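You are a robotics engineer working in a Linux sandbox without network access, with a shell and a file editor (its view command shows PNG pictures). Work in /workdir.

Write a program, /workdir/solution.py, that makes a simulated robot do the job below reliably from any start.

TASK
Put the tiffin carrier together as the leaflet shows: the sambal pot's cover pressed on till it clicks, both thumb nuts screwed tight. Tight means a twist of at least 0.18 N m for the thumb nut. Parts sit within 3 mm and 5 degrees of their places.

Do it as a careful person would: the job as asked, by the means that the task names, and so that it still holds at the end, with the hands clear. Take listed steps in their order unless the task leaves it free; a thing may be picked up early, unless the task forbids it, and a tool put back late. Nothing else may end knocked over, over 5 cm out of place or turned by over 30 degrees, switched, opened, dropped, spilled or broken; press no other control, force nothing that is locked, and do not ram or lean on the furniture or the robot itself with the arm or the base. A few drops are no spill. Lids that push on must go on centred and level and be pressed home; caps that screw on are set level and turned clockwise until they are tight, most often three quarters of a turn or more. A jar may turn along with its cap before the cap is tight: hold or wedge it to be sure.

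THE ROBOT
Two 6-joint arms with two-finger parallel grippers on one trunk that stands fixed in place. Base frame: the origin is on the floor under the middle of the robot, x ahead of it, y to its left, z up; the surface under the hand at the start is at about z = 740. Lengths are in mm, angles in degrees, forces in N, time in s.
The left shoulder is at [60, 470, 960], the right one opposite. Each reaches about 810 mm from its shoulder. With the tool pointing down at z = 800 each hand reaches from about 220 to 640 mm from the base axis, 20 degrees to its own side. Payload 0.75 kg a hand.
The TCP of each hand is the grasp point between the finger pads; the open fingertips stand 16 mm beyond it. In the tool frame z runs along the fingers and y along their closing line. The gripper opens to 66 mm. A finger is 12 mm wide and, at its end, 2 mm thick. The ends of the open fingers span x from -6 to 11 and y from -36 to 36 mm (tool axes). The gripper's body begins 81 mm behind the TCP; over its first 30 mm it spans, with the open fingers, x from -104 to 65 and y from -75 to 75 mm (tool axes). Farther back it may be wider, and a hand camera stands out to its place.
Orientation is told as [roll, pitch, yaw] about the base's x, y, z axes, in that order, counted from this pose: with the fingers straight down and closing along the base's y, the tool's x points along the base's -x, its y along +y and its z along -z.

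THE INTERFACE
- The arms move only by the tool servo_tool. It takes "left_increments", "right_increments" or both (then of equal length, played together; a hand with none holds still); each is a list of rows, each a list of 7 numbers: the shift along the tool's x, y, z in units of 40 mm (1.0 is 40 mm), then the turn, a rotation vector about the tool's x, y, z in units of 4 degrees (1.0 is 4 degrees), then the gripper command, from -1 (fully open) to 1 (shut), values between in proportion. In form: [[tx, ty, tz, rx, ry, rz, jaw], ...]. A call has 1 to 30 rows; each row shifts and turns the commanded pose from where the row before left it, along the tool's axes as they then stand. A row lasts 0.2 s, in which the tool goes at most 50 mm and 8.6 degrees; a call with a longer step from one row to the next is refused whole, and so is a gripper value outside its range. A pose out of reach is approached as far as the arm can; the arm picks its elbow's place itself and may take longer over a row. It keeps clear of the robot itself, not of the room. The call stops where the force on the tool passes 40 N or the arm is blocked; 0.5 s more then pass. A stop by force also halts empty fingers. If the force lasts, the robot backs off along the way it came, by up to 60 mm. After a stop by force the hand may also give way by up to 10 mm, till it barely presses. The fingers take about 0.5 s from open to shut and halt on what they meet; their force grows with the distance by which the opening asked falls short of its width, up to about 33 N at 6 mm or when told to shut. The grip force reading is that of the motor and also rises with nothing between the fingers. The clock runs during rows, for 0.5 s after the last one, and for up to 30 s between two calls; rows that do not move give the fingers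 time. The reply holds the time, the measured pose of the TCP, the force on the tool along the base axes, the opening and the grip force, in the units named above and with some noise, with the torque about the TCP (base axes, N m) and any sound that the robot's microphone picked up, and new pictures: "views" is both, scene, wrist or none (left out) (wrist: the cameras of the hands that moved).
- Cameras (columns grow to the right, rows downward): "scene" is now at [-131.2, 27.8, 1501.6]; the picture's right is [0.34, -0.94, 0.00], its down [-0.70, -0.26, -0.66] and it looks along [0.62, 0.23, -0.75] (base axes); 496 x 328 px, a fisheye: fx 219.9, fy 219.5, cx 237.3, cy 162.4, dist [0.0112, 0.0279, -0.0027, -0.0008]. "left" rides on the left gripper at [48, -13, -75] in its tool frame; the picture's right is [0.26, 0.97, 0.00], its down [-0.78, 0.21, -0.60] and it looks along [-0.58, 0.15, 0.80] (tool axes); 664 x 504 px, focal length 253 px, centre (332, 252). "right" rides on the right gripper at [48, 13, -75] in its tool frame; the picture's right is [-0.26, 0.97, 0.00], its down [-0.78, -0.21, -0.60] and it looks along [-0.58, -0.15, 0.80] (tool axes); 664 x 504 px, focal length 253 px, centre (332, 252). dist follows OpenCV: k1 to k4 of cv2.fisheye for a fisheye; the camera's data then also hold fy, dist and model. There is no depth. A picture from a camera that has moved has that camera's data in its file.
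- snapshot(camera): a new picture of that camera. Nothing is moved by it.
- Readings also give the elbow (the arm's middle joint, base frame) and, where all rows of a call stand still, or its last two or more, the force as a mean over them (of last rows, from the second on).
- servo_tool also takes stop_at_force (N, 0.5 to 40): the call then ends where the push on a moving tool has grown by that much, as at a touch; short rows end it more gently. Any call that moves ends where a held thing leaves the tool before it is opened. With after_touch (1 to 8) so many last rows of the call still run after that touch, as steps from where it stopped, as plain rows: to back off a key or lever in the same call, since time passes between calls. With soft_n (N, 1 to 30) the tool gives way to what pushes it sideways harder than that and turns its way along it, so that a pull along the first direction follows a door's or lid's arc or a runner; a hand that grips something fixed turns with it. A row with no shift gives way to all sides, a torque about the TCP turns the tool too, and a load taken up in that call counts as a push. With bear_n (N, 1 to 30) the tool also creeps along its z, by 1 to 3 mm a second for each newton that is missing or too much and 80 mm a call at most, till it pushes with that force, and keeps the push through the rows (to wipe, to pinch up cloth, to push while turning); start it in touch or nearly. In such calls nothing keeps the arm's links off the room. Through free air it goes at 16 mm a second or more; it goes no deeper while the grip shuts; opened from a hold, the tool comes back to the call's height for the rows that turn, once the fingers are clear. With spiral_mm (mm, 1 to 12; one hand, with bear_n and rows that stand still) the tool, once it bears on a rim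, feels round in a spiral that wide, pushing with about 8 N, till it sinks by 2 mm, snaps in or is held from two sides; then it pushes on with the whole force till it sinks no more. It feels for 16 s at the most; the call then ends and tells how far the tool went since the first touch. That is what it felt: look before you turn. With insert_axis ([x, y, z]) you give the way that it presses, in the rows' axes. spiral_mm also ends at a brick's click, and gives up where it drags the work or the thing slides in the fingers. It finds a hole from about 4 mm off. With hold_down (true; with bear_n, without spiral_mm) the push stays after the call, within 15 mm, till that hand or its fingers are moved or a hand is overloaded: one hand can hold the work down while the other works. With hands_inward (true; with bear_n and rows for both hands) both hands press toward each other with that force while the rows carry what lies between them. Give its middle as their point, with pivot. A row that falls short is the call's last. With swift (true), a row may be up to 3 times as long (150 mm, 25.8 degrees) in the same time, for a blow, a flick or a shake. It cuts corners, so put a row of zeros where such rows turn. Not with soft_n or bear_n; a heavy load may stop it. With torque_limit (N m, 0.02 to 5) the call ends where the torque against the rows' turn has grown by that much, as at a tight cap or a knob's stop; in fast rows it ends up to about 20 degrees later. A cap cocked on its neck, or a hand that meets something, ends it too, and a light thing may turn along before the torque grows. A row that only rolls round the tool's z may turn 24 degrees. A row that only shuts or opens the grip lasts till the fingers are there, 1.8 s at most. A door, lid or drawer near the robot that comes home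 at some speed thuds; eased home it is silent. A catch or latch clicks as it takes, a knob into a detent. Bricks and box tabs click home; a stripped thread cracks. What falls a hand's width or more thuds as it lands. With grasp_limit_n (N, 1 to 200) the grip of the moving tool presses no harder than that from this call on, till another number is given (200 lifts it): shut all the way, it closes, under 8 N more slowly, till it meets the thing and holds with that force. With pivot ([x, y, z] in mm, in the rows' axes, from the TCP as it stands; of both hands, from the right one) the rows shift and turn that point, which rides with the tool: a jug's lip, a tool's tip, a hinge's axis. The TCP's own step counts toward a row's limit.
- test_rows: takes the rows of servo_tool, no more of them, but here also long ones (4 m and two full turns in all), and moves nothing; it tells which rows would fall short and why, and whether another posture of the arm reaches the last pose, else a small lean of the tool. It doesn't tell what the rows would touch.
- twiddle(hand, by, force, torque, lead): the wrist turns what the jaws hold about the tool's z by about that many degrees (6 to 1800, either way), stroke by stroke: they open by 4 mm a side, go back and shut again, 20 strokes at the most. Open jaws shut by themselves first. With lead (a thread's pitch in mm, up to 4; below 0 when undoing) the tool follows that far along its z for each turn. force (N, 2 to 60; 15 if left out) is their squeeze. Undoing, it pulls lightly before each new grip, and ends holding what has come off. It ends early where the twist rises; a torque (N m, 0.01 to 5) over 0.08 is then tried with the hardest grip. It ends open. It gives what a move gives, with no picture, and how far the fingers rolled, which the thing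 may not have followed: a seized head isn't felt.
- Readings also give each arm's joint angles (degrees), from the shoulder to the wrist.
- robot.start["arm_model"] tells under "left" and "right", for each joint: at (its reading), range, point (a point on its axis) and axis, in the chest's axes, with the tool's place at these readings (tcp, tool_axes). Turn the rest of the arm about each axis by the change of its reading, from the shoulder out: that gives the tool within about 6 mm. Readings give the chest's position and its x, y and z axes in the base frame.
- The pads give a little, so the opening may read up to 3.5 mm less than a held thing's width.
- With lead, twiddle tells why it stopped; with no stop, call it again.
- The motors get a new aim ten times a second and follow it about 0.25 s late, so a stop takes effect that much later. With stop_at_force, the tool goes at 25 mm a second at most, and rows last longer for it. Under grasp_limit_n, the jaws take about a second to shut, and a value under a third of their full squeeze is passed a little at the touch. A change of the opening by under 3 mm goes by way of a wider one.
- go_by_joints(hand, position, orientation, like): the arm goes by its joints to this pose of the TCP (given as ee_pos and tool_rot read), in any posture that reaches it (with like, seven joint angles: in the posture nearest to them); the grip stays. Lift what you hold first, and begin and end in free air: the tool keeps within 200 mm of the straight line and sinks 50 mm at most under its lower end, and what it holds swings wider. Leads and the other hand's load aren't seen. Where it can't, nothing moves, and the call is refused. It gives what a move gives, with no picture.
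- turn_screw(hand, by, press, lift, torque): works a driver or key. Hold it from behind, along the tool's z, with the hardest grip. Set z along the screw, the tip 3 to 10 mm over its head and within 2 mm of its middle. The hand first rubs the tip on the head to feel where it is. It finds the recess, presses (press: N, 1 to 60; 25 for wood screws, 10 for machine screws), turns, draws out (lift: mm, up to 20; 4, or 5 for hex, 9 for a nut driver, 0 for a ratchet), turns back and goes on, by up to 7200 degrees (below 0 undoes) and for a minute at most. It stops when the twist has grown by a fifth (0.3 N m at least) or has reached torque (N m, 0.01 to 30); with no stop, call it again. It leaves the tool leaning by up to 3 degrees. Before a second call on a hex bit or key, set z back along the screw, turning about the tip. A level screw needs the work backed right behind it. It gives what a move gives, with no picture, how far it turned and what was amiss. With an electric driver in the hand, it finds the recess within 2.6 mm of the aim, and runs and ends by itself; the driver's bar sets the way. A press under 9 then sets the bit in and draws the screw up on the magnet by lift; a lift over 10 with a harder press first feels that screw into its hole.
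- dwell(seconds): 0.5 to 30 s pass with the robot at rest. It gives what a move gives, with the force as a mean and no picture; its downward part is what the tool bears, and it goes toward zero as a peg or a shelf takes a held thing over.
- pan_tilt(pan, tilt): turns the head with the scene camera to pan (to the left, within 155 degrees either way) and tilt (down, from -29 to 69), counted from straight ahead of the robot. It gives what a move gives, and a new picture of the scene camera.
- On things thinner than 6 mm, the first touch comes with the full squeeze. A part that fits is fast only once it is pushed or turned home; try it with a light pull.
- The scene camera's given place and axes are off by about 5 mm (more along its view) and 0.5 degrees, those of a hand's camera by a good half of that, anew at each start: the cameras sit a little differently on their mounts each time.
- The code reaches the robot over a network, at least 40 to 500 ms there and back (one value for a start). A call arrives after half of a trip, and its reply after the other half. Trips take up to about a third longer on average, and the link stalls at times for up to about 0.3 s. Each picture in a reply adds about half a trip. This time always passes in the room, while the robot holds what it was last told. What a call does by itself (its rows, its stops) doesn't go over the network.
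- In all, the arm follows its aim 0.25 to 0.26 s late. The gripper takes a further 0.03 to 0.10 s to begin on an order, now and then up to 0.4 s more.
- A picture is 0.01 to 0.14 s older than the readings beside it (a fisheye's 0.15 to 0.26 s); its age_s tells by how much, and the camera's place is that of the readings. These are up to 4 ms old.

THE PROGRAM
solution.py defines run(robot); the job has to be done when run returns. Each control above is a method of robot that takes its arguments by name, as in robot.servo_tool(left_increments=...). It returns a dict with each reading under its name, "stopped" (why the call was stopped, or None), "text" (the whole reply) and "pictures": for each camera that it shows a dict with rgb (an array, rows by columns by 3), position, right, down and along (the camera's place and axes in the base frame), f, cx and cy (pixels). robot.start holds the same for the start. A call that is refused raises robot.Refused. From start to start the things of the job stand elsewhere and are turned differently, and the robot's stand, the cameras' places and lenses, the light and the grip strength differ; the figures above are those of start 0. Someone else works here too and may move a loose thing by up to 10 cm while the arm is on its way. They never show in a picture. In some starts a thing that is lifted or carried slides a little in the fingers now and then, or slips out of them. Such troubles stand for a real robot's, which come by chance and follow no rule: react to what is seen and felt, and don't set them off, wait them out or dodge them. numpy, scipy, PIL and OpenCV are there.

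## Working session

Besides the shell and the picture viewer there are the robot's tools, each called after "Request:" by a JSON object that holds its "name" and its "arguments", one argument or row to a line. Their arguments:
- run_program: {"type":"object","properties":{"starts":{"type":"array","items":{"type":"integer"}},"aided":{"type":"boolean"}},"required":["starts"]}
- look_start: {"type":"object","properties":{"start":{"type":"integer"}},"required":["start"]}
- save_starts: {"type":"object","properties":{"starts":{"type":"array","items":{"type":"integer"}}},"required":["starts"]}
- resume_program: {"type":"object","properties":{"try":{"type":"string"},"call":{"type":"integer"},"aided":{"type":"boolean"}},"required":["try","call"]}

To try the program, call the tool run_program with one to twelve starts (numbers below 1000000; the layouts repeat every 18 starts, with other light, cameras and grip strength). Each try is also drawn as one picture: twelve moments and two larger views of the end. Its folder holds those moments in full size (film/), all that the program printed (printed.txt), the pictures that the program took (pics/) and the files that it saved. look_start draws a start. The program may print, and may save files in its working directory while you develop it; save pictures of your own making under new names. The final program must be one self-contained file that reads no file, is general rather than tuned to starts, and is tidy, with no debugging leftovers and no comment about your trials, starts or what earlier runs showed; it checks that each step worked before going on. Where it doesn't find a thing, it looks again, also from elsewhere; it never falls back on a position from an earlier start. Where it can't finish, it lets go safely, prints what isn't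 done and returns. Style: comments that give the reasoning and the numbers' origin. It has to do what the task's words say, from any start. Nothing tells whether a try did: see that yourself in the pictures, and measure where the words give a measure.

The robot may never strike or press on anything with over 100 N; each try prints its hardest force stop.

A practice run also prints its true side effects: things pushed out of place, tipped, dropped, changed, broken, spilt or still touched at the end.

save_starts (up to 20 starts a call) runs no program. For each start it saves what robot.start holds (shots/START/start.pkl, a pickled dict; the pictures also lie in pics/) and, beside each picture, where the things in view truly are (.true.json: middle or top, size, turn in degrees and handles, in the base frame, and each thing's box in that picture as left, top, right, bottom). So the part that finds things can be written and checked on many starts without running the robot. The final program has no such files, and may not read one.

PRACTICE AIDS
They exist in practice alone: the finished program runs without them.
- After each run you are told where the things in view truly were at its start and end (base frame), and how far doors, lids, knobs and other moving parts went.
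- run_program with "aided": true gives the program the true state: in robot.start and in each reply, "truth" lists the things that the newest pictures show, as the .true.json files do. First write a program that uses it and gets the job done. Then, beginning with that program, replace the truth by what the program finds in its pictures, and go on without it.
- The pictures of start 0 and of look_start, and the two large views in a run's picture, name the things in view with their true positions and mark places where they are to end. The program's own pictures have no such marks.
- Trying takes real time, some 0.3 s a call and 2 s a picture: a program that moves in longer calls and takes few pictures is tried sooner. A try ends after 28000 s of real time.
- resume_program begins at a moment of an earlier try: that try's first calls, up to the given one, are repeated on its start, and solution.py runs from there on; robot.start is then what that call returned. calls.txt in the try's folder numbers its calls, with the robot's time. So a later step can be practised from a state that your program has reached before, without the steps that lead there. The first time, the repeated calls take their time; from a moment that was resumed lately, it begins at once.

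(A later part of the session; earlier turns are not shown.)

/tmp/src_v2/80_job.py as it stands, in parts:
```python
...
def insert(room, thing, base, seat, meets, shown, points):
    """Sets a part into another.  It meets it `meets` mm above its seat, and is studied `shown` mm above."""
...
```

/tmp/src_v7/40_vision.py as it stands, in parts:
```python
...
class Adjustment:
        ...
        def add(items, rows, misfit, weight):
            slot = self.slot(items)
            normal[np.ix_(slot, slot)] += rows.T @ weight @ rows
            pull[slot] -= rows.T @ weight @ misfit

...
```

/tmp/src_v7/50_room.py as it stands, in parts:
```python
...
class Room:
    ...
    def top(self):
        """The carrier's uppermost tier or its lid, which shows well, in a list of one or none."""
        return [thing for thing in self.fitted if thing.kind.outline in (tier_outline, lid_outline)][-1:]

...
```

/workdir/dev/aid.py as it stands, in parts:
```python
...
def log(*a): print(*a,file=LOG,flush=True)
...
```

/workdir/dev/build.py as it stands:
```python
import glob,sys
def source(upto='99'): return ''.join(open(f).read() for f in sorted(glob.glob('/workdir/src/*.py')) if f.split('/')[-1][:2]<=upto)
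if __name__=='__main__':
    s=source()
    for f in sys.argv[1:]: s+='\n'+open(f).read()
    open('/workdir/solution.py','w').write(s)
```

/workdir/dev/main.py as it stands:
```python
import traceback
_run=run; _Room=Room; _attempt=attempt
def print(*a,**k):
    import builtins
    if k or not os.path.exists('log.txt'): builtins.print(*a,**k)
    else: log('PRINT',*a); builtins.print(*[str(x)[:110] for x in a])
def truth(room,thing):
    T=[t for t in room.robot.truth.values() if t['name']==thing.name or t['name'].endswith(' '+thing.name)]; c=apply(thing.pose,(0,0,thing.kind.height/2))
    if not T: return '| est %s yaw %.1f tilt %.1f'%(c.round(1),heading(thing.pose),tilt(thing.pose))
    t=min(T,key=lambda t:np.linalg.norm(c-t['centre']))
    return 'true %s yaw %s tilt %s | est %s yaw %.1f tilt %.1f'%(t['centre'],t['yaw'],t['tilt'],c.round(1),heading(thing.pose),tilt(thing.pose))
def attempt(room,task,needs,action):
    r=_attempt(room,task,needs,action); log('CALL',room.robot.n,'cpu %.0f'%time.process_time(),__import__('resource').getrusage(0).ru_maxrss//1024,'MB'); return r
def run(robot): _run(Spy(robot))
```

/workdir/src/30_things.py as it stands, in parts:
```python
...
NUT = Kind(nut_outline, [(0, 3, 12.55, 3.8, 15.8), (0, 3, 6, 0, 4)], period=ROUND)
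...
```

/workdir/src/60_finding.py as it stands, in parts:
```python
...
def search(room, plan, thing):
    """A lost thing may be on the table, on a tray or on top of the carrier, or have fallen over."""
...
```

```bash
cd /workdir; cat > dev/final.py <<'E'
"""final.py [out] : the program without the development hooks, with some lint"""
import ast,sys,re; sys.path.insert(0,'/workdir/dev'); import build
def final():
    s=build.source(); tree=ast.parse(s); drop=set()
    for n in ast.walk(tree):
        if isinstance(n,ast.Expr) and isinstance(n.value,ast.Call) and getattr(n.value.func,'id','') in('log','keep','record'): drop|=set(range(n.lineno,n.end_lineno+1))
    return ''.join(l for k,l in enumerate(s.splitlines(True),1) if k not in drop)
def lint(s):
    import builtins
    tree=ast.parse(s); top=set(dir(builtins))
    for n in ast.walk(tree):
        if isinstance(n,(ast.FunctionDef,ast.ClassDef)): top.add(n.name)
        if isinstance(n,ast.Name) and isinstance(n.ctx,ast.Store): top.add(n.id)
        if isinstance(n,ast.arg): top.add(n.arg)
        if isinstance(n,ast.alias): top.add((n.asname or n.name).split('.')[0])
        if isinstance(n,ast.ExceptHandler) and n.name: top.add(n.name)
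    loads={n.id for n in ast.walk(tree) if isinstance(n,ast.Name) and isinstance(n.ctx,ast.Load)}
    attrs={n.attr for n in ast.walk(tree) if isinstance(n,ast.Attribute) and isinstance(n.ctx,ast.Load)}
    print('undefined',loads-top)
    for f in ast.walk(tree):
        if isinstance(f,ast.FunctionDef):
            st={n.id for n in ast.walk(f) if isinstance(n,ast.Name) and isinstance(n.ctx,ast.Store)}|{a.arg for a in f.args.args}
            ld={n.id for n in ast.walk(f) if isinstance(n,ast.Name) and isinstance(n.ctx,ast.Load)}
            u=st-ld-{'_','self'}
            if u: print('unused in',f.name,u)
        if isinstance(f,(ast.FunctionDef,ast.ClassDef)) and f.name not in loads|attrs and not f.name.startswith('__') and f.name!='run': print('never used',f.name)
    for n in tree.body:
        if isinstance(n,ast.Assign):
            for m in ast.walk(n):
                if isinstance(m,ast.Name) and isinstance(m.ctx,ast.Store) and m.id.isupper() and m.id not in loads: print('never used',m.id)
        if isinstance(n,(ast.Import,ast.ImportFrom)):
            for a in n.names:
                if (a.asname or a.name) not in loads: print('unused import',a.name)
    print('attrs set only',{n.attr for n in ast.walk(tree) if isinstance(n,ast.Attribute) and isinstance(n.ctx,ast.Store)}-attrs)
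    L=s.split('\n'); print(len(L),'lines; over 120:',sum(len(l)>120 for l in L),'over 130:',[k for k,l in enumerate(L,1) if len(l)>130])
if __name__=='__main__':
    s=final(); lint(s); open(sys.argv[1] if sys.argv[1:] else '/tmp/final.py','w').write(s)
E
python3 dev/final.py; (python3 dev/dry.py dev/main.py 0,4 > /tmp/d0.txt 2>&1 & python3 dev/dry.py dev/main.py 3,8 > /tmp/d1.txt 2>&1; wait); cat /tmp/d0.txt /tmp/d1.txt
```

```text
undefined set()
unused in leaflet_outline {'eye'}
unused in reach_in {'mark'}
unused in start_nut {'stroke'}
unused in measure {'hope'}
attrs set only set()
2415 lines; over 120: 41 over 130: [837, 1519, 1601, 1840, 1969, 2389]
<string>:770: RuntimeWarning: invalid value encountered in divide
0 162s 474 calls ['site [330.   0. 740.] 35.0 []'] ['The tiffin carrier is put together.']
4 186s 509 calls ["site [330. -10. 740.] -25.000000000000004 ['thumb nut']", 'aside thumb nut [ 505. -300.  744.] right'] ['The tiffin carrier is put together.']
<string>:770: RuntimeWarning: invalid value encountered in divide
3 194s 550 calls ["site [330.   0. 740.] 35.0 ['sambal pot cover', 'thumb nut']", 'aside sambal pot cover [ 340. -120.  740.] right', 'aside thumb nut [445. 210. 744.] left', 'aside sambal pot [ 490. -285.  744.] right', 'aside thumb nut [ 490. -270.  744.] right'] ['The tiffin carrier is put together.']
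8 164s 491 calls ['site [330.   0. 740.] 35.0 []', 'aside thumb nut [460. 210. 744.] left'] ['The tiffin carrier is put together.']
```

```bash
cd /workdir; python3 dev/build.py dev/aid.py dev/main.py; cp -r src /tmp/src_v8
```

```text
(no output)
```

Request:
{"name": "run_program", "arguments": {
  "starts": [39,44],
  "aided": true
}}

```text
start 39: the program ran to its end; ended at 2369 s after 1374 calls; force stops 0; side effects: none; picture: runs/024_start39/film.png
truly, at the start (base frame, mm): tiffin frame middle [458.0, -64.0, 824.0], turned -90.0 degrees; green tiffin tier middle [341.0, 323.0, 769.0], turned -92.0 degrees; yellow tiffin tier middle [504.0, 349.0, 769.0], turned 93.0 degrees; pink tiffin tier middle [376.0, -267.0, 769.0], turned 179.0 degrees; tier divider middle [338.0, 183.0, 762.0], turned -92.0 degrees; sambal pot middle [582.0, -9.0, 755.0], turned -112.0 degrees; tiffin lid middle [389.0, -427.0, 757.0], turned 156.0 degrees; tiffin handle middle [705.0, -366.0, 766.0], turned 87.0 degrees; sambal pot cover middle [339.0, -76.0, 746.0], turned -94.0 degrees; thumb nut middle [355.0, 8.0, 748.0], turned 28.0 degrees; thumb nut middle [588.0, -151.0, 748.0], turned -134.0 degrees; black lid tray middle [430.0, -354.0, 745.0], turned -91.0 degrees; black tier tray middle [412.0, 260.0, 747.0], turned -92.0 degrees
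truly, at the end (base frame, mm): tiffin frame middle [325.0, 10.0, 824.0], turned -155.0 degrees; green tiffin tier middle [326.0, 9.0, 770.0], turned 25.0 degrees; yellow tiffin tier middle [325.0, 9.0, 816.0], turned -154.0 degrees; pink tiffin tier middle [326.0, 10.0, 862.0], turned -155.0 degrees; tiffin lid middle [325.0, 9.0, 894.0], turned -154.0 degrees; tiffin handle middle [325.0, 9.0, 918.0], turned -154.0 degrees; thumb nut middle [388.0, 39.0, 906.0], turned 134.0 degrees; thumb nut middle [263.0, -20.0, 906.0], turned -137.0 degrees; black lid tray middle [430.0, -353.0, 745.0], turned -91.0 degrees; black tier tray middle [412.0, 260.0, 747.0], turned -92.0 degrees
Trouble with starting the first nut: the thumb nut does not go into its place
The tiffin carrier is put together.

start 44: the program ran to its end; ended at 2050 s after 950 calls; force stops 0; side effects: none; picture: runs/024_start44/film.png
truly, at the start (base frame, mm): tiffin frame middle [369.0, -22.0, 824.0], turned -142.0 degrees; green tiffin tier middle [339.0, 357.0, 769.0], turned -94.0 degrees; yellow tiffin tier middle [509.0, 383.0, 770.0], turned 23.0 degrees; pink tiffin tier middle [330.0, -237.0, 769.0], turned 144.0 degrees; tier divider middle [334.0, 217.0, 762.0], turned -94.0 degrees; sambal pot middle [432.0, 163.0, 759.0], turned -138.0 degrees; tiffin lid middle [386.0, -399.0, 757.0], turned -172.0 degrees; tiffin handle middle [611.0, -380.0, 769.0], turned 25.0 degrees; sambal pot cover middle [690.0, -283.0, 746.0], turned 81.0 degrees; thumb nut middle [520.0, 142.0, 752.0], turned -147.0 degrees; thumb nut middle [545.0, -310.0, 752.0], turned 66.0 degrees; black tier tray middle [409.0, 292.0, 747.0], turned -94.0 degrees; black lid tray middle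 [430.0, -317.0, 745.0], turned -82.0 degrees; tiffin leaflet middle [729.0, 4.0, 873.0], turned -90.0 degrees
truly, at the end (base frame, mm): tiffin frame middle [328.0, 6.0, 824.0], turned -145.0 degrees; green tiffin tier middle [328.0, 6.0, 770.0], turned 35.0 degrees; yellow tiffin tier middle [329.0, 6.0, 816.0], turned 35.0 degrees; pink tiffin tier middle [328.0, 6.0, 862.0], turned -145.0 degrees; tiffin lid middle [329.0, 6.0, 894.0], turned -144.0 degrees; tiffin handle middle [329.0, 6.0, 918.0], turned 35.0 degrees; thumb nut middle [384.0, 46.0, 906.0], turned -19.0 degrees; thumb nut middle [272.0, -34.0, 906.0], turned -38.0 degrees; black tier tray middle [409.0, 292.0, 747.0], turned -94.0 degrees; black lid tray middle [430.0, -317.0, 745.0], turned -82.0 degrees
The tiffin carrier is put together.
```

```bash
cd /workdir; for s in 39 44; do echo == $s; grep -E "^(DONE|TROUBLE|PRINT|TIGHTENED|TEXT|draw|hand over)" runs/024_start$s/log.txt | cut -c1-170; grep -c leant runs/024_start$s/text.txt; done; grep -n -A150 "DONE fitting the tiffin handle" runs/024_start39/log.txt | grep -E "ARM|SEEN|settled|entered|measured|fetch|pick|TROUBLE" | cut -c1-200
```

```text
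== 39
DONE finding the things 179.9
DONE setting up the frame 295.9
DONE fitting the green tiffin tier 360.9
DONE fitting the tier divider 465.1
DONE fitting the yellow tiffin tier 554.4
DONE fitting the pink tiffin tier 621.8
DONE fitting the sambal pot 723.1
TEXT 471 ['heard: snap']
DONE closing the sambal pot 855.5
DONE fitting the tiffin lid 928.1
DONE fitting the tiffin handle 1068.4
TROUBLE starting the first nut 1538.5 Traceback (most recent call last):
PRINT Trouble with starting the first nut: the thumb nut does not go into its place
DONE starting the first nut 1813.8
DONE starting the second nut 2000.3
TIGHTENED [0.   0.04 0.02 0.04 0.09]
DONE tightening the nuts 2096.6
TIGHTENED [0.   0.05 0.03 0.08 0.06 0.05 0.13 0.21 0.26]
DONE tightening the nuts 2270.0
TIGHTENED [0.   0.33]
DONE tightening the nuts 2354.0
DONE clearing the hands 2369.2
PRINT The tiffin carrier is put together.
0
== 44
DONE finding the things 207.6
DONE setting up the frame 247.3
DONE fitting the green tiffin tier 347.9
DONE fitting the tier divider 459.4
DONE fitting the yellow tiffin tier 582.1
DONE fitting the pink tiffin tier 678.7
DONE fitting the sambal pot 751.6
TEXT 382 ['heard: snap']
DONE closing the sambal pot 847.8
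DONE fitting the tiffin lid 993.4
DONE fitting the tiffin handle 1086.1
DONE starting the first nut 1300.6
DONE starting the second nut 1655.8
TIGHTENED [0.   0.05 0.03 0.05 0.09]
DONE tightening the nuts 1768.0
TIGHTENED [0.   0.04 0.06 0.07 0.08 0.14 0.27]
DONE tightening the nuts 1937.4
TIGHTENED [0.   0.19 0.29]
DONE tightening the nuts 2039.0
DONE clearing the hands 2050.2
PRINT The tiffin carrier is put together.
0
706-  measured blur 0.83 true [588.0, -151.0, 748.0] yaw -134.0 tilt 0 | est [ 583.4 -158.5  747.9] yaw 45.3 tilt 0.0
708-pick thumb nut right miss [ 0.14 -0.02  0.42  0.09 -0.15  0.12] [ 29.  56. -33.   5.  52. -18.]
712-  measured blur 0.89 true [584.0, -151.0, 807.0] yaw -134.0 tilt 1 | est [ 581.1 -157.5  804.8] yaw 44.8 tilt 1.4
715-  measured blur 0.90 true [497.0, -262.0, 783.0] yaw -119.0 tilt 0 | est [ 492.1 -267.5  781.7] yaw 59.9 tilt 0.9
721-  measured blur 1.02 true [494.0, -264.0, 752.0] yaw -119.0 tilt 0 | est [ 488.8 -270.2  751.9] yaw 60.3 tilt 0.1
722-fetch thumb nut right [ 0.  0. 11.] 0.0
725-  measured blur 0.80 true [494.0, -264.0, 752.0] yaw -119.0 tilt 0 | est [ 488.5 -269.8  751.9] yaw 60.3 tilt 0.1
727-pick thumb nut right miss [-0.45 -0.58 -1.04 -0.01  0.1   0.16] [ 25.  40.  -1.   0.  52. -35.]
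731-  measured blur 0.83 true [491.0, -263.0, 819.0] yaw -120.0 tilt 1 | est [ 485.9 -268.3  817.7] yaw 60.1 tilt 1.5
761-   settled [ 0.24  0.21  1.72 -0.    0.04 -0.05]
762-   entered [-0.92  0.14 -0.32 -0.28  0.36  0.06]
763-   ARM [ 0.67 -0.65  0.32]
792-   settled [ 0.04  0.58 -0.31  0.33 -0.25 -0.11]
793-   entered [ 0.08  0.03  2.63  0.47 -0.37 -0.09]
794-   ARM [-0.08  0.03 -2.63]
801-  measured blur 0.51 true [277.0, -33.0, 917.0] yaw -144.0 tilt 1 | est [274.7 -37.5 917.2] yaw 35.2 tilt 0.5 true [331.0, 4.0, 894.0] yaw -144.0 tilt 0 | est [329.6  -0.1 893.5] yaw 35.3 tilt 0.5
802-   SEEN [ 2.51 -0.19  0.39]
833-   settled [-0.12 -0.18  0.34  0.06 -0.05 -0.01]
834-   entered [-0.67 -1.6   2.47 -0.13 -0.03  0.  ]
835-   ARM [ 1.46  0.92 -2.47]
842-  measured blur 0.62 true [275.0, -36.0, 914.0] yaw -144.0 tilt 1 | est [273.8 -40.7 914.4] yaw 35.2 tilt 0.2 true [331.0, 4.0, 894.0] yaw -144.0 tilt 0 | est [330.1  -0.7 893.6] yaw 34.2 tilt 0.5
843-   SEEN [-0.   -2.36 -2.47]
```

```bash
cd /workdir; awk '/DONE fitting the tiffin handle/{f=1} f{print} /DONE starting the first/{exit}' runs/024_start39/log.txt | grep -E "ARM|SEEN|entered|measured|fetch|pick|TROUBLE|NUT at" | sed -n 9,200p | cut -c1-215
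```

```text
  measured blur 0.83 true [491.0, -263.0, 819.0] yaw -120.0 tilt 1 | est [ 485.9 -268.3  817.7] yaw 60.1 tilt 1.5
   entered [-0.92  0.14 -0.32 -0.28  0.36  0.06]
   ARM [ 0.67 -0.65  0.32]
   entered [ 0.08  0.03  2.63  0.47 -0.37 -0.09]
   ARM [-0.08  0.03 -2.63]
  measured blur 0.51 true [277.0, -33.0, 917.0] yaw -144.0 tilt 1 | est [274.7 -37.5 917.2] yaw 35.2 tilt 0.5 true [331.0, 4.0, 894.0] yaw -144.0 tilt 0 | est [329.6  -0.1 893.5] yaw 35.3 tilt 0.5
   SEEN [ 2.51 -0.19  0.39]
   entered [-0.67 -1.6   2.47 -0.13 -0.03  0.  ]
   ARM [ 1.46  0.92 -2.47]
  measured blur 0.62 true [275.0, -36.0, 914.0] yaw -144.0 tilt 1 | est [273.8 -40.7 914.4] yaw 35.2 tilt 0.2 true [331.0, 4.0, 894.0] yaw -144.0 tilt 0 | est [330.1  -0.7 893.6] yaw 34.2 tilt 0.5
   SEEN [-0.   -2.36 -2.47]
   entered [-0.17 -0.88  1.79  0.01  0.07 -0.05]
   ARM [ 0.65  0.62 -1.79]
   entered [-0.19 -0.52  1.09 -0.06 -0.03 -0.06]
   ARM [ 0.45  0.32 -1.09]
   entered [-0.52  0.48  3.26  0.45 -0.02  0.15]
   ARM [ 0.15 -0.69 -3.26]
  measured blur 0.59 true [277.0, -35.0, 916.0] yaw -144.0 tilt 2 | est [275.1 -39.  916. ] yaw 35.1 tilt 0.7 true [331.0, 4.0, 894.0] yaw -144.0 tilt 0 | est [329.9  -1.1 893.1] yaw 34.7 tilt 0.4
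   SEEN [ 2.27 -0.95 -0.69]
   entered [ 0.13  1.32  3.44  0.62 -0.36  0.09]
   ARM [-0.86 -1.   -3.44]
  measured blur 0.66 true [275.0, -35.0, 915.0] yaw -144.0 tilt 1 | est [273.3 -39.  915.6] yaw 34.8 tilt 0.7 true [331.0, 4.0, 894.0] yaw -144.0 tilt 0 | est [330.   -1.2 893.5] yaw 36.3 tilt 0.3
   SEEN [ 0.74  1.06 -1.19]
   entered [ 0.16 -0.42  2.29 -0.03 -0.13 -0.14]
   ARM [ 0.11  0.44 -2.29]
  measured blur 0.67 true [274.0, -33.0, 917.0] yaw -144.0 tilt 2 | est [272.6 -36.9 917.5] yaw 34.8 tilt 0.4 true [331.0, 4.0, 894.0] yaw -144.0 tilt 0 | est [329.9  -1.2 893.5] yaw 34.4 tilt 0.3
   SEEN [1.49 1.7  0.7 ]
   entered [ 0.42 -0.14  2.45  0.29 -0.26  0.27]
   ARM [-0.26  0.36 -2.45]
  measured blur 0.61 true [275.0, -35.0, 915.0] yaw -144.0 tilt 2 | est [273.9 -39.  915.9] yaw 34.8 tilt 0.6 true [331.0, 4.0, 894.0] yaw -144.0 tilt 0 | est [329.7  -1.9 893.3] yaw 34.4 tilt 0.3
   SEEN [ 2.    0.01 -0.78]
   entered [ 0.7  -0.35  1.96  0.21 -0.24  0.06]
   ARM [-0.38  0.68 -1.96]
   entered [-0.07 -1.26  1.73 -0.35 -0.   -0.04]
   ARM [ 0.79  0.99 -1.73]
   entered [ 0.37  0.04  1.96  0.14 -0.16  0.26]
   ARM [-0.33  0.18 -1.96]
TROUBLE starting the first nut 1538.5 Traceback (most recent call last):
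  measured blur 0.95 true [363.0, -264.0, 798.0] yaw 177.0 tilt 2 | est [ 357.7 -269.6  798.3] yaw 0.2 tilt 1.5
fetch thumb nut right [ 0.  0. 11.] 0.0
  measured blur 0.81 true [361.0, -264.0, 752.0] yaw 176.0 tilt 0 | est [ 354.6 -269.2  752. ] yaw 5.3 tilt 0.0
pick thumb nut right miss [-0.53  0.14  1.46  0.02  0.42  0.17] [34. 25. 29. -1. 35. 30.]
  measured blur 0.84 true [360.0, -265.0, 822.0] yaw 175.0 tilt 0 | est [ 354.7 -270.4  821.6] yaw 5.0 tilt 0.5
   entered [-0.26 -1.62  2.65 -0.18 -0.02 -0.01]
   ARM [ 1.15  1.18 -2.65]
  measured blur 0.64 true [275.0, -36.0, 912.0] yaw -156.0 tilt 0 | est [272.4 -40.9 912. ] yaw 35.1 tilt 0.5 true [331.0, 4.0, 894.0] yaw -144.0 tilt 0 | est [329.3  -0.8 893.5] yaw 37.8 tilt 0.8
   SEEN [-0.59  0.83 -4.81]
   NUT at [-0.59  0.83 -0.41] [ 63.  27. -13.   1.  76.  28.] true [275.0, -36.0, 912.0] yaw -156.0 tilt 0 | est [272.4 -40.9 912. ] yaw 35.1 tilt 0.5
  measured blur 0.48 true [269.0, -36.0, 907.0] yaw 176.0 tilt 0 | est [267.1 -39.7 907. ] yaw -147.5 tilt 0.7 true [327.0, 1.0, 824.0] yaw -147.0 tilt 0 | est [325.3  -3.8 823.8] yaw -147.5 tilt 0.1
```

```bash
cd /workdir; awk '/DONE fitting the tiffin handle/{f=1} f{print} /DONE starting the first/{exit}' runs/024_start39/log.txt | sed -n 32,75p | cut -c1-215
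```

```text
   view right blur 3.81 -> 1.24 stays
   look 145 right tiffin lid match 0.75 share 0.11 [-0.65  0.95 -0.11 -0.07 -0.11 -0.62] sd 2.0
   look 145 right tiffin frame match 0.55 share 0.16 [-0.25 -0.62  0.18 -0.09  0.11  0.58] sd 1.2
   look 145 right tiffin frame match 0.62 share 0.20 [ 0.1  -0.22  1.77  0.12  0.02  0.71] sd 1.2
   look 145 right thumb nut match 0.89 share 0.74 [-0.71 -0.47 -1.25 -0.78  0.99  0.02] sd 4.1
   view left blur 0.78 -> 0.63 moves
   look 146 left tiffin lid match 0.81 share 0.21 [ 0.19 -1.28  0.47 -0.02  0.33 -0.93] sd 1.2
   look 146 left tiffin frame match 0.67 share 0.19 [ 1.15  0.37 -0.76  0.32  0.13  0.09] sd 0.9
   look 146 left thumb nut match 0.63 share 0.60 [-0.55 -0.08  0.57 -0.93 -0.19 -0.01] sd 1.0
   view left blur 0.47 -> 0.51 moves
   look 147 left tiffin lid match 0.84 share 0.52 [0.33 0.97 0.46 0.13 0.22 0.24] sd 1.0
   look 147 left tiffin frame match 0.72 share 0.36 [ 0.18  0.28  0.7  -0.02 -0.19 -0.26] sd 0.7
   look 147 left thumb nut match 0.80 share 0.70 [-0.24  0.71 -1.05 -1.05  0.28 -0.08] sd 0.6
   view left blur 0.42 -> 0.46 moves
   look 148 left tiffin lid match 0.85 share 0.53 [0.02 0.29 0.22 0.01 0.19 0.03] sd 1.0
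   look 148 left tiffin frame match 0.72 share 0.34 [-0.   -0.17  0.4   0.01 -0.1  -0.31] sd 0.6
   look 148 left thumb nut match 0.67 share 0.70 [-0.46  0.65 -1.18 -0.35  0.43 -0.08] sd 0.5
   view left blur 0.38 -> 0.43 moves
   look 149 left tiffin lid match 0.86 share 0.29 [ 0.44  0.33  0.96 -0.14 -0.04 -0.04] sd 0.9
   look 149 left tiffin frame match 0.68 share 0.25 [ 0.32  0.12 -0.39  0.42  0.01  0.03] sd 0.6
   look 149 left thumb nut match 0.62 share 0.66 [-0.97  0.34 -1.32 -0.4  -0.12 -0.08] sd 0.5
   view left blur 0.37 -> 0.41 moves
   look 150 left tiffin lid match 0.84 share 0.21 [-0.1   0.32  0.13 -0.2  -0.02 -0.03] sd 0.9
   look 150 left tiffin frame match 0.77 share 0.19 [-0.35  0.36 -0.44 -0.22 -0.29  0.08] sd 0.6
   look 150 left thumb nut match 0.78 share 0.51 [-1.09  1.07 -0.83  0.06 -0.66 -0.15] sd 0.5
   view left blur 0.36 -> 0.40 moves
   look 151 left tiffin lid match 0.90 share 0.19 [ 0.22  0.14  0.62 -0.05 -0.09 -0.22] sd 0.8
   look 151 left tiffin frame match 0.59 share 0.12 [ 0.49  0.35 -0.69  0.29 -0.03 -0.08] sd 0.6
   look 151 left thumb nut match 0.84 share 0.58 [-0.83  1.18 -1.01  0.28 -0.46 -0.15] sd 0.5
   settled [ 0.24  0.21  1.72 -0.    0.04 -0.05]
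   entered [-0.92  0.14 -0.32 -0.28  0.36  0.06]
   ARM [ 0.67 -0.65  0.32]
   view right blur 2.57 -> 1.18 stays
   look 152 right tiffin lid match 0.71 share 0.09 [-0.06  0.79  0.05 -0.05 -0.13 -0.52] sd 2.1
   look 152 right tiffin frame match 0.80 share 0.09 [-0.75 -0.6  -0.01 -0.1  -0.17 -0.05] sd 1.2
   look 152 right thumb nut match 0.88 share 0.77 [-0.99  0.14 -2.5   0.12  0.02 -0.  ] sd 2.2
   view left blur 0.79 -> 0.54 stays
   look 153 left tiffin lid match 0.96 share 0.18 [ 0.54 -0.05  0.54 -0.22  0.3  -0.46] sd 1.3
   look 153 left tiffin frame match 0.57 share 0.13 [ 1.1   0.55  0.81  0.5  -0.05  0.4 ] sd 0.9
   look 153 left thumb nut match 0.81 share 0.56 [-0.47  0.05  1.01 -0.05 -0.74 -0.  ] sd 1.0
   view left blur 0.49 -> 0.52 moves
   look 154 left tiffin lid match 0.74 share 0.28 [-0.59 -0.46 -0.64  0.41  0.73 -0.12] sd 1.0
   look 154 left tiffin frame match 0.73 share 0.24 [ 0.15 -0.26 -0.01 -0.24 -0.04  0.11] sd 0.8
   look 154 left thumb nut match 0.79 share 0.67 [-0.11 -0.45  2.78 -0.2   0.09  0.09] sd 0.6
```

```bash
cd /workdir; python3 - <<'E'
import glob,collections
A=collections.defaultdict(list)
for f in sorted(glob.glob('runs/02[34]_*/log.txt')):
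    n=0
    for l in open(f):
        if l.startswith('   entered'): n+=1
        if l.startswith(('DONE','TROUBLE')):
            k=' '.join(l.split()[1:5]).rstrip('0123456789. ')
            if n: A[k].append(str(n)+('!' if l[0]=='T' else ''))
            n=0
for k,v in A.items(): print(k,' '.join(v))
E
grep -h "cpu" runs/024_*/log.txt | tail -2; cat runs/024_start39/calls.txt | tail -3; grep -c snapshot runs/024_start39/text.txt
```

```text
fitting the green tiffin 1 1 1 1 1 1 1 1 1 1 1 1 1 1
fitting the tier divider 1 1 1 1 1 1 1 1 1 1 1 1 1 1
fitting the yellow tiffin 1 1 1 1 1 1 1 1 1 1 1 1 1
fitting the pink tiffin 1 1 1 1 1! 1 1 1 1 1 1 1 1 1
fitting the sambal pot 1 1 1 1 1 1 1 1 1 1 1 1 1
closing the sambal pot 1 1 1 2 1 1 1 1 1 1 1 1 1
fitting the tiffin lid 1 1 4 1 1 1 2 1 1 1 1 1 2
fitting the tiffin handle 1 1 1 1 1 2 1 1 1 1 2 1
starting the first nut 1 3 2 1 1 3 4 2 1 2 12! 1 1
starting the second nut 5 5 2 7 4 1 2 1 12! 1 2 1 3
CALL 944 cpu 303 229 MB
CALL 950 cpu 303 229 MB
1372 2364.1 s servo_tool
1373 2365.3 s servo_tool
1374 2369.2 s servo_tool
304
```

```bash
cd /workdir/runs/024_start39; python3 - <<'E'
import cv2,numpy as np
ims=[cv2.imread('look%03d.jpg'%k) for k in (145,146,147,149,151,155)]
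ims=[cv2.resize(i,None,fx=.66,fy=.66,interpolation=cv2.INTER_AREA) for i in ims]
cv2.imwrite('/tmp/z.png',np.vstack([np.hstack(ims[:3]),np.hstack(ims[3:])]))
E
```

```text
(no output)
```

View /tmp/z.png

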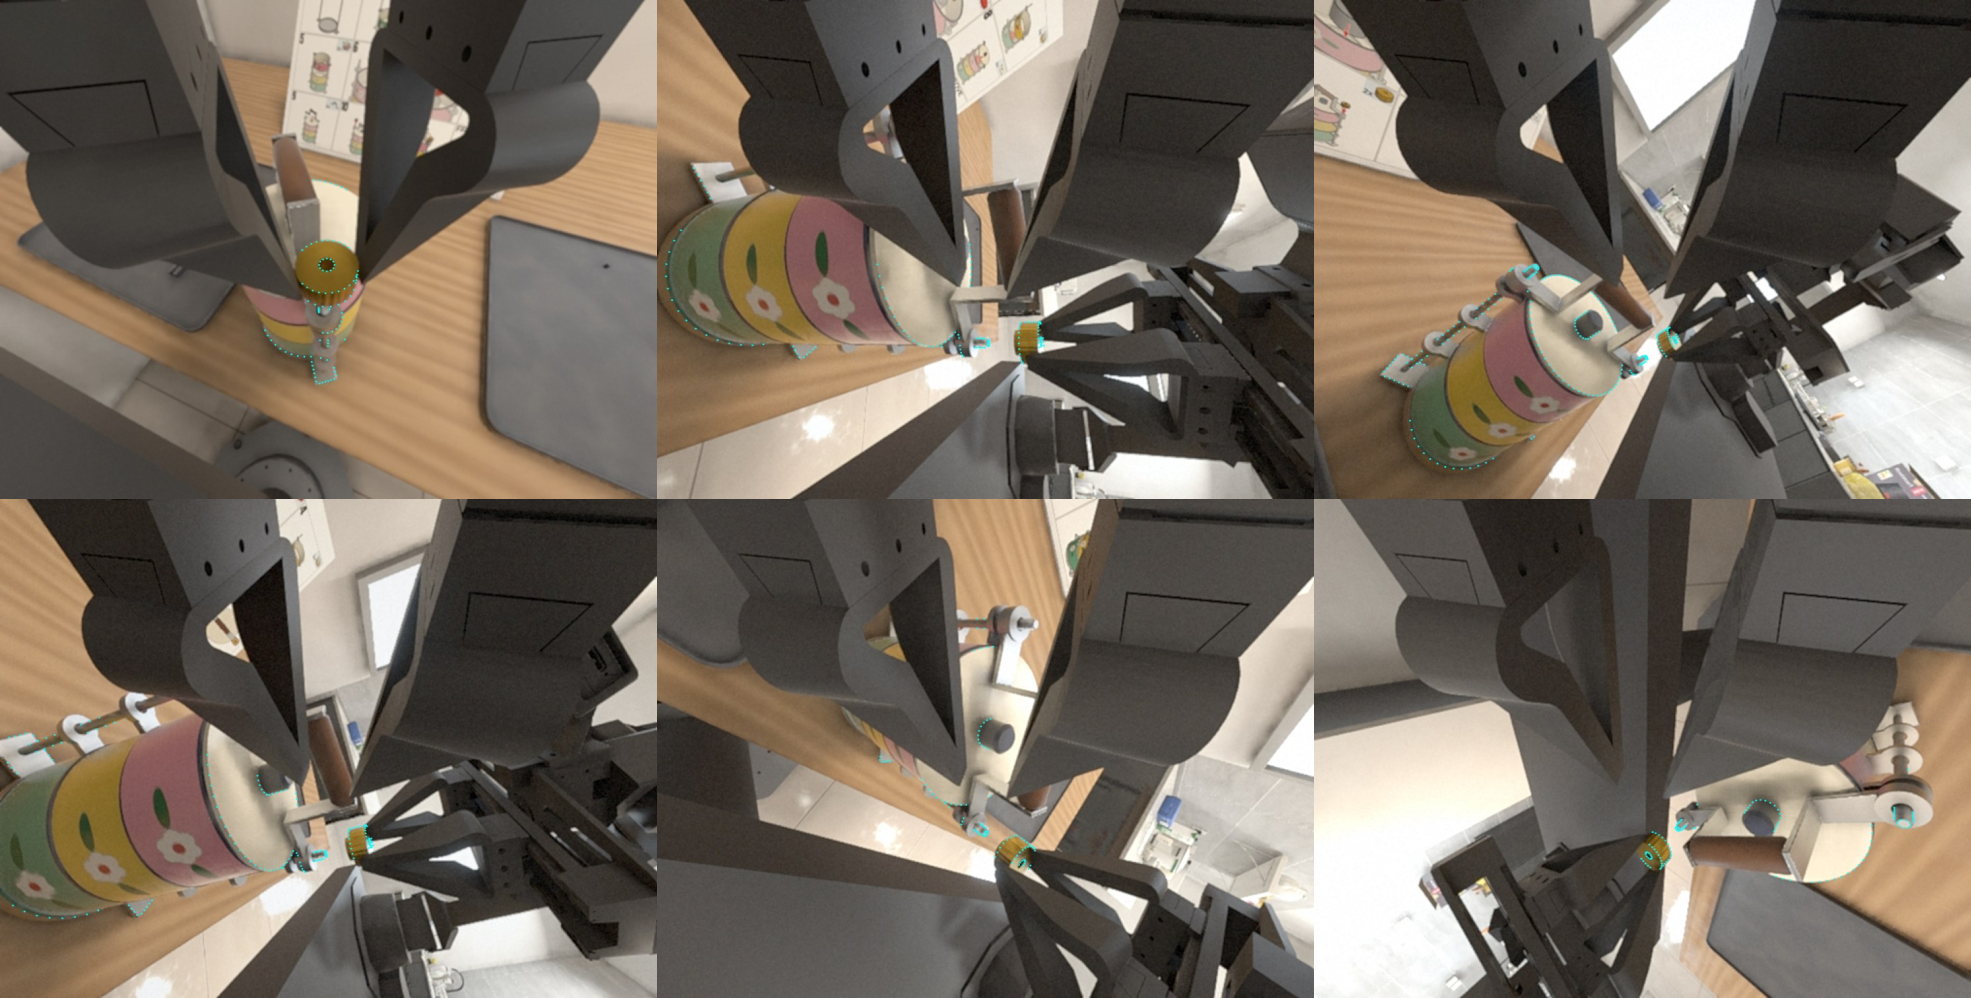

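```bash
cd /workdir; cat > /tmp/nut.py <<'E'
import glob,re,sys,numpy as np
def v(l): return np.array(re.search(r'\[(.*?)\]',l).group(1).split(),float)
R=[]
for f in sorted(glob.glob('runs/%s_*/log.txt'%sys.argv[1])):
    on=False; cur=None
    for l in open(f):
        if l.startswith('DONE fitting the tiffin handle'): on=True
        if not on: continue
        if l.startswith('   settled'): cur=dict(f=f[5:16],s=v(l),ok=0,seen=None); R.append(cur)
        if l.startswith('   entered'): cur['e']=v(l)
        if l.startswith('   ARM'): cur['a']=v(l)
        if l.startswith('   SEEN'): cur['seen']=v(l)
        if l.startswith('   NUT at'): cur['ok']=1
for ok in (1,0):
    print('ok',ok)
    for r in R:
        if r['ok']==ok and 'a' in r and (ok or not r['f'].endswith(('39','53'))): print(r['f'],'settle',r['s'][:3],'enter',r['e'][:3],'r %.1f'%np.hypot(*r['e'][:2]),'seen',r['seen'])
E
python3 /tmp/nut.py '02[34]'
```

```text
ok 1
023_start37 settle [-0.17 -0.48  0.33] enter [-0.8  -1.57  2.71] r 1.8 seen [-0.32 -0.38 -3.94]
023_start37 settle [ 0.14 -0.13 -1.88] enter [ 0.59 -1.    3.49] r 1.2 seen [-0.27  1.18 -3.55]
023_start38 settle [ 0.56 -0.01  0.59] enter [0.3  0.1  3.56] r 0.3 seen [-0.53  0.37 -3.69]
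023_start38 settle [-0.    0.4   0.64] enter [-0.67 -0.12  2.85] r 0.7 seen [ 0.44 -0.81 -4.19]
023_start40 settle [0.35 0.27 0.18] enter [1.   0.21 4.88] r 1.0 seen [ 0.06 -1.4  -4.43]
023_start40 settle [ 0.17  0.09 -0.36] enter [-0.03  0.43  3.66] r 0.4 seen [-0.35 -0.37 -3.26]
023_start47 settle [ 0.42 -0.29  2.76] enter [-0.73  0.16  2.55] r 0.7 seen [ 0.57  0.07 -3.18]
023_start47 settle [ 0.03 -0.23  0.77] enter [ 0.36 -0.34  3.93] r 0.5 seen [ 0.22  0.92 -3.29]
023_start48 settle [-0.21  0.32 -0.2 ] enter [-0.81 -0.94  2.36] r 1.2 seen [-0.76 -0.77 -5.25]
023_start48 settle [-0.24  0.21  0.42] enter [ 0.34 -0.68  4.21] r 0.8 seen [ 0.    0.99 -3.7 ]
023_start49 settle [ 0.47 -0.23 -1.28] enter [ 0.29 -1.18  3.56] r 1.2 seen [ 0.42 -3.06 -3.2 ]
023_start49 settle [-0.05 -0.31 -0.27] enter [0.37 0.13 4.22] r 0.4 seen [ 0.64  0.94 -4.51]
023_start50 settle [ 0.22 -0.53  0.09] enter [0.07 0.41 5.13] r 0.4 seen [-0.52  1.24 -4.39]
023_start50 settle [-0.28  0.41 -1.17] enter [ 0.66 -0.36  4.85] r 0.8 seen [-0.11  0.02 -4.41]
023_start52 settle [0.21 0.22 1.86] enter [ 0.7  -1.24  3.88] r 1.4 seen [ 0.18  1.01 -3.08]
023_start52 settle [ 0.11 -0.52 -0.4 ] enter [-0.81 -1.1   4.11] r 1.4 seen [ 0.48 -1.38 -4.06]
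023_start53 settle [0.15 0.1  1.43] enter [0.16 1.06 3.72] r 1.1 seen [-0.6   0.19 -4.15]
023_start53 settle [ 0.33  0.4  -0.78] enter [-0.05 -0.16  3.07] r 0.2 seen [-0.08  0.11 -4.59]
023_start58 settle [0.01 0.02 0.38] enter [0.82 0.3  3.07] r 0.9 seen [ 0.08 -0.83 -2.65]
023_start58 settle [0.3  0.09 1.78] enter [-0.17  0.08  3.05] r 0.2 seen [-1.11  1.68 -2.76]
024_start39 settle [ 0.1  -0.58  0.61] enter [-0.26 -1.62  2.65] r 1.6 seen [-0.59  0.83 -4.81]
024_start39 settle [0.35 0.41 1.06] enter [-0.05  0.99  3.39] r 1.0 seen [-0.08 -0.52 -4.44]
024_start44 settle [0.16 0.1  0.53] enter [-0.11 -0.85  2.25] r 0.9 seen [ 0.32  0.21 -4.03]
024_start44 settle [-0.03 -0.21  0.12] enter [ 0.49 -0.05  2.87] r 0.5 seen [ 1.22  0.01 -2.8 ]
ok 0
023_start37 settle [ 0.2   0.04 -0.05] enter [-0.59  0.64  0.36] r 0.9 seen None
023_start37 settle [-0.04  0.47  1.52] enter [-0.57 -0.33  0.3 ] r 0.7 seen None
023_start37 settle [ 1.54 -0.54  2.34] enter [ 1.25 -1.5   0.49] r 2.0 seen None
023_start37 settle [-0.08  0.43  0.24] enter [0.09 0.75 0.55] r 0.8 seen None
023_start38 settle [-0.14 -0.24 -0.25] enter [ 0.87 -0.27  1.2 ] r 0.9 seen None
023_start38 settle [ 0.24 -0.37  0.62] enter [ 0.83 -1.14  2.27] r 1.4 seen [ 0.58 -1.36  2.11]
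023_start38 settle [-0.25  0.4   1.93] enter [0.07 0.38 2.04] r 0.4 seen [ 1.57 -2.1  -0.25]
023_start38 settle [0.37 0.39 1.15] enter [ 0.97 -0.25  1.88] r 1.0 seen None
023_start38 settle [-0.38  0.09 -2.55] enter [-1.42 -0.99  0.67] r 1.7 seen None
023_start38 settle [ 0.16  0.17 -0.41] enter [ 0.54 -0.44  2.92] r 0.7 seen [ 0.4  -0.35 -1.27]
023_start40 settle [ 0.04 -0.11 -1.65] enter [ 1.08 -0.7   1.96] r 1.3 seen None
023_start40 settle [-0.32 -0.5  -0.23] enter [0.38 0.87 0.58] r 0.9 seen None
023_start47 settle [ 0.12  0.05 -2.  ] enter [-0.1   0.49  0.25] r 0.5 seen None
023_start47 settle [-0.07  0.36 -0.77] enter [-0.59  0.3   0.2 ] r 0.7 seen None
023_start47 settle [ 0.14  0.28 -0.46] enter [-0.02  0.74  1.63] r 0.7 seen None
023_start47 settle [-0.13 -0.45 -1.41] enter [-0.8   1.1   1.06] r 1.4 seen None
023_start47 settle [-0.43  0.32  0.99] enter [-0.18  0.41  2.09] r 0.4 seen [ 1.02  0.35 -1.8 ]
023_start47 settle [-0.21  0.52  0.71] enter [-0.86  0.75  0.55] r 1.1 seen None
023_start48 settle [-0.37 -0.24 -0.93] enter [-0.49 -0.05 -0.92] r 0.5 seen None
023_start48 settle [-0.41 -0.14 -0.5 ] enter [-0.02 -0.35  1.99] r 0.4 seen None
023_start48 settle [-0.07 -0.21  0.69] enter [-0.24 -0.07  2.18] r 0.2 seen [ 0.5   0.73 -1.22]
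023_start49 settle [-0.07  0.47  1.7 ] enter [-0.24  0.09  1.11] r 0.3 seen None
023_start49 settle [ 0.18 -0.53  1.23] enter [ 0.74 -1.63  2.58] r 1.8 seen [ 0.9   2.91 -1.37]
023_start50 settle [0.51 0.09 0.05] enter [-0.19 -0.55 -0.68] r 0.6 seen None
023_start50 settle [ 0.1   0.52 -0.42] enter [ 0.63 -0.26  2.35] r 0.7 seen [ 0.4   0.07 -1.57]
023_start50 settle [-0.51  0.01  0.45] enter [-0.15 -0.62  2.77] r 0.6 seen [2.93 0.65 1.17]
023_start50 settle [0.03 0.03 1.44] enter [-0.12 -0.37  0.73] r 0.4 seen None
023_start52 settle [ 0.15 -0.36  1.72] enter [-0.02  0.22  2.9 ] r 0.2 seen [ 1.02  0.35 -1.42]
023_start58 settle [ 0.36 -0.11  1.42] enter [0.39 0.38 1.83] r 0.5 seen None
023_start58 settle [ 0.33  0.39 -1.44] enter [0.07 1.67 0.89] r 1.7 seen None
024_start44 settle [0.18 0.16 1.13] enter [-0.36  1.08  0.67] r 1.1 seen None
024_start44 settle [ 0.47 -0.05  0.12] enter [ 0.29 -0.16  3.  ] r 0.3 seen [ 1.06  0.3  -1.34]
```

```bash
cd /workdir; ls runs | sed 's/_start.*//' | uniq -c | tr '\n' ' '; echo; grep -h -c . runs/023_*/log.txt | tr '\n' ' '; echo; grep -E "held thing left|thud|slipped" runs/0[12]*/log.txt | cut -c1-260 | head -40
```

```text
      1 002       1 003       1 004       2 005      12 006       6 007       2 008       3 009       4 010       3 011       4 012       1 013       1 014       1 015       8 016       1 017       1 018       1 019       1 020      12 021      12 022      12 023       2 024 
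1193 1163 1530 1119 882 1396 1047 1051 1275 1013 1559 953 
runs/016_start2/log.txt:TEXT 615 ['stopped in row 12 (right hand): the held thing left the tool; the commanded pose is now the measured one']
runs/016_start2/log.txt:<run_path>.Trouble: the right arm was stopped: stopped in row 12 (right hand): the held thing left the tool; the commanded pose is now the measured one
runs/016_start4/log.txt:TEXT 784 ['stopped in row 12 (right hand): the held thing left the tool; the commanded pose is now the measured one']
runs/016_start4/log.txt:<run_path>.Trouble: the right arm was stopped: stopped in row 12 (right hand): the held thing left the tool; the commanded pose is now the measured one
runs/017_start2/log.txt:TEXT 628 ['stopped in row 3 (right hand): the held thing left the tool; the commanded pose is now the measured one']
runs/017_start2/log.txt:<run_path>.Trouble: the right arm was stopped: stopped in row 3 (right hand): the held thing left the tool; the commanded pose is now the measured one
runs/019_start2/log.txt:TEXT 1023 ['stopped in row 3 (left hand): the held thing left the tool; the commanded pose is now the measured one']
runs/019_start2/log.txt:the left arm was stopped: stopped in row 3 (left hand): the held thing left the tool; the commanded pose is now the measured one
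runs/019_start2/log.txt:TEXT 1160 ['stopped in row 2 (right hand): the held thing left the tool; the commanded pose is now the measured one']
runs/019_start2/log.txt:the left arm was stopped: stopped in row 2 (right hand): the held thing left the tool; the commanded pose is now the measured one
runs/022_start28/log.txt:TEXT 671 ['stopped in row 1 (right hand): the held thing left the tool; the commanded pose is now the measured one']
runs/022_start28/log.txt:<run_path>.Trouble: the right arm was stopped: stopped in row 1 (right hand): the held thing left the tool; the commanded pose is now the measured one
runs/022_start28/log.txt:PRINT Trouble with starting the second nut: the right arm was stopped: stopped in row 1 (right hand): the held thing left the tool; the commanded pose is now the measured one
runs/023_start39/log.txt:TEXT 637 ['stopped in row 2 (right hand): the held thing left the tool; the commanded pose is now the measured one']
runs/023_start39/log.txt:<run_path>.Trouble: the right arm was stopped: stopped in row 2 (right hand): the held thing left the tool; the commanded pose is now the measured one
runs/023_start39/log.txt:PRINT Trouble with fitting the tiffin handle: the right arm was stopped: stopped in row 2 (right hand): the held thing left the tool; the commanded pose is now the measured one
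runs/023_start47/log.txt:TEXT 466 ['stopped in row 5 (left hand): the held thing left the tool; the commanded pose is now the measured one']
runs/023_start47/log.txt:<run_path>.Trouble: the left arm was stopped: stopped in row 5 (left hand): the held thing left the tool; the commanded pose is now the measured one
runs/023_start47/log.txt:PRINT Trouble with fitting the sambal pot: the left arm was stopped: stopped in row 5 (left hand): the held thing left the tool; the commanded pose is now the measured one
runs/023_start50/log.txt:TEXT 153 ['stopped in row 1 (left hand): the held thing left the tool; the commanded pose is now the measured one']
runs/023_start50/log.txt:<run_path>.Trouble: the right arm was stopped: stopped in row 1 (left hand): the held thing left the tool; the commanded pose is now the measured one
runs/023_start50/log.txt:PRINT Trouble with setting up the frame: the right arm was stopped: stopped in row 1 (left hand): the held thing left the tool; the commanded pose is now the measured one
```

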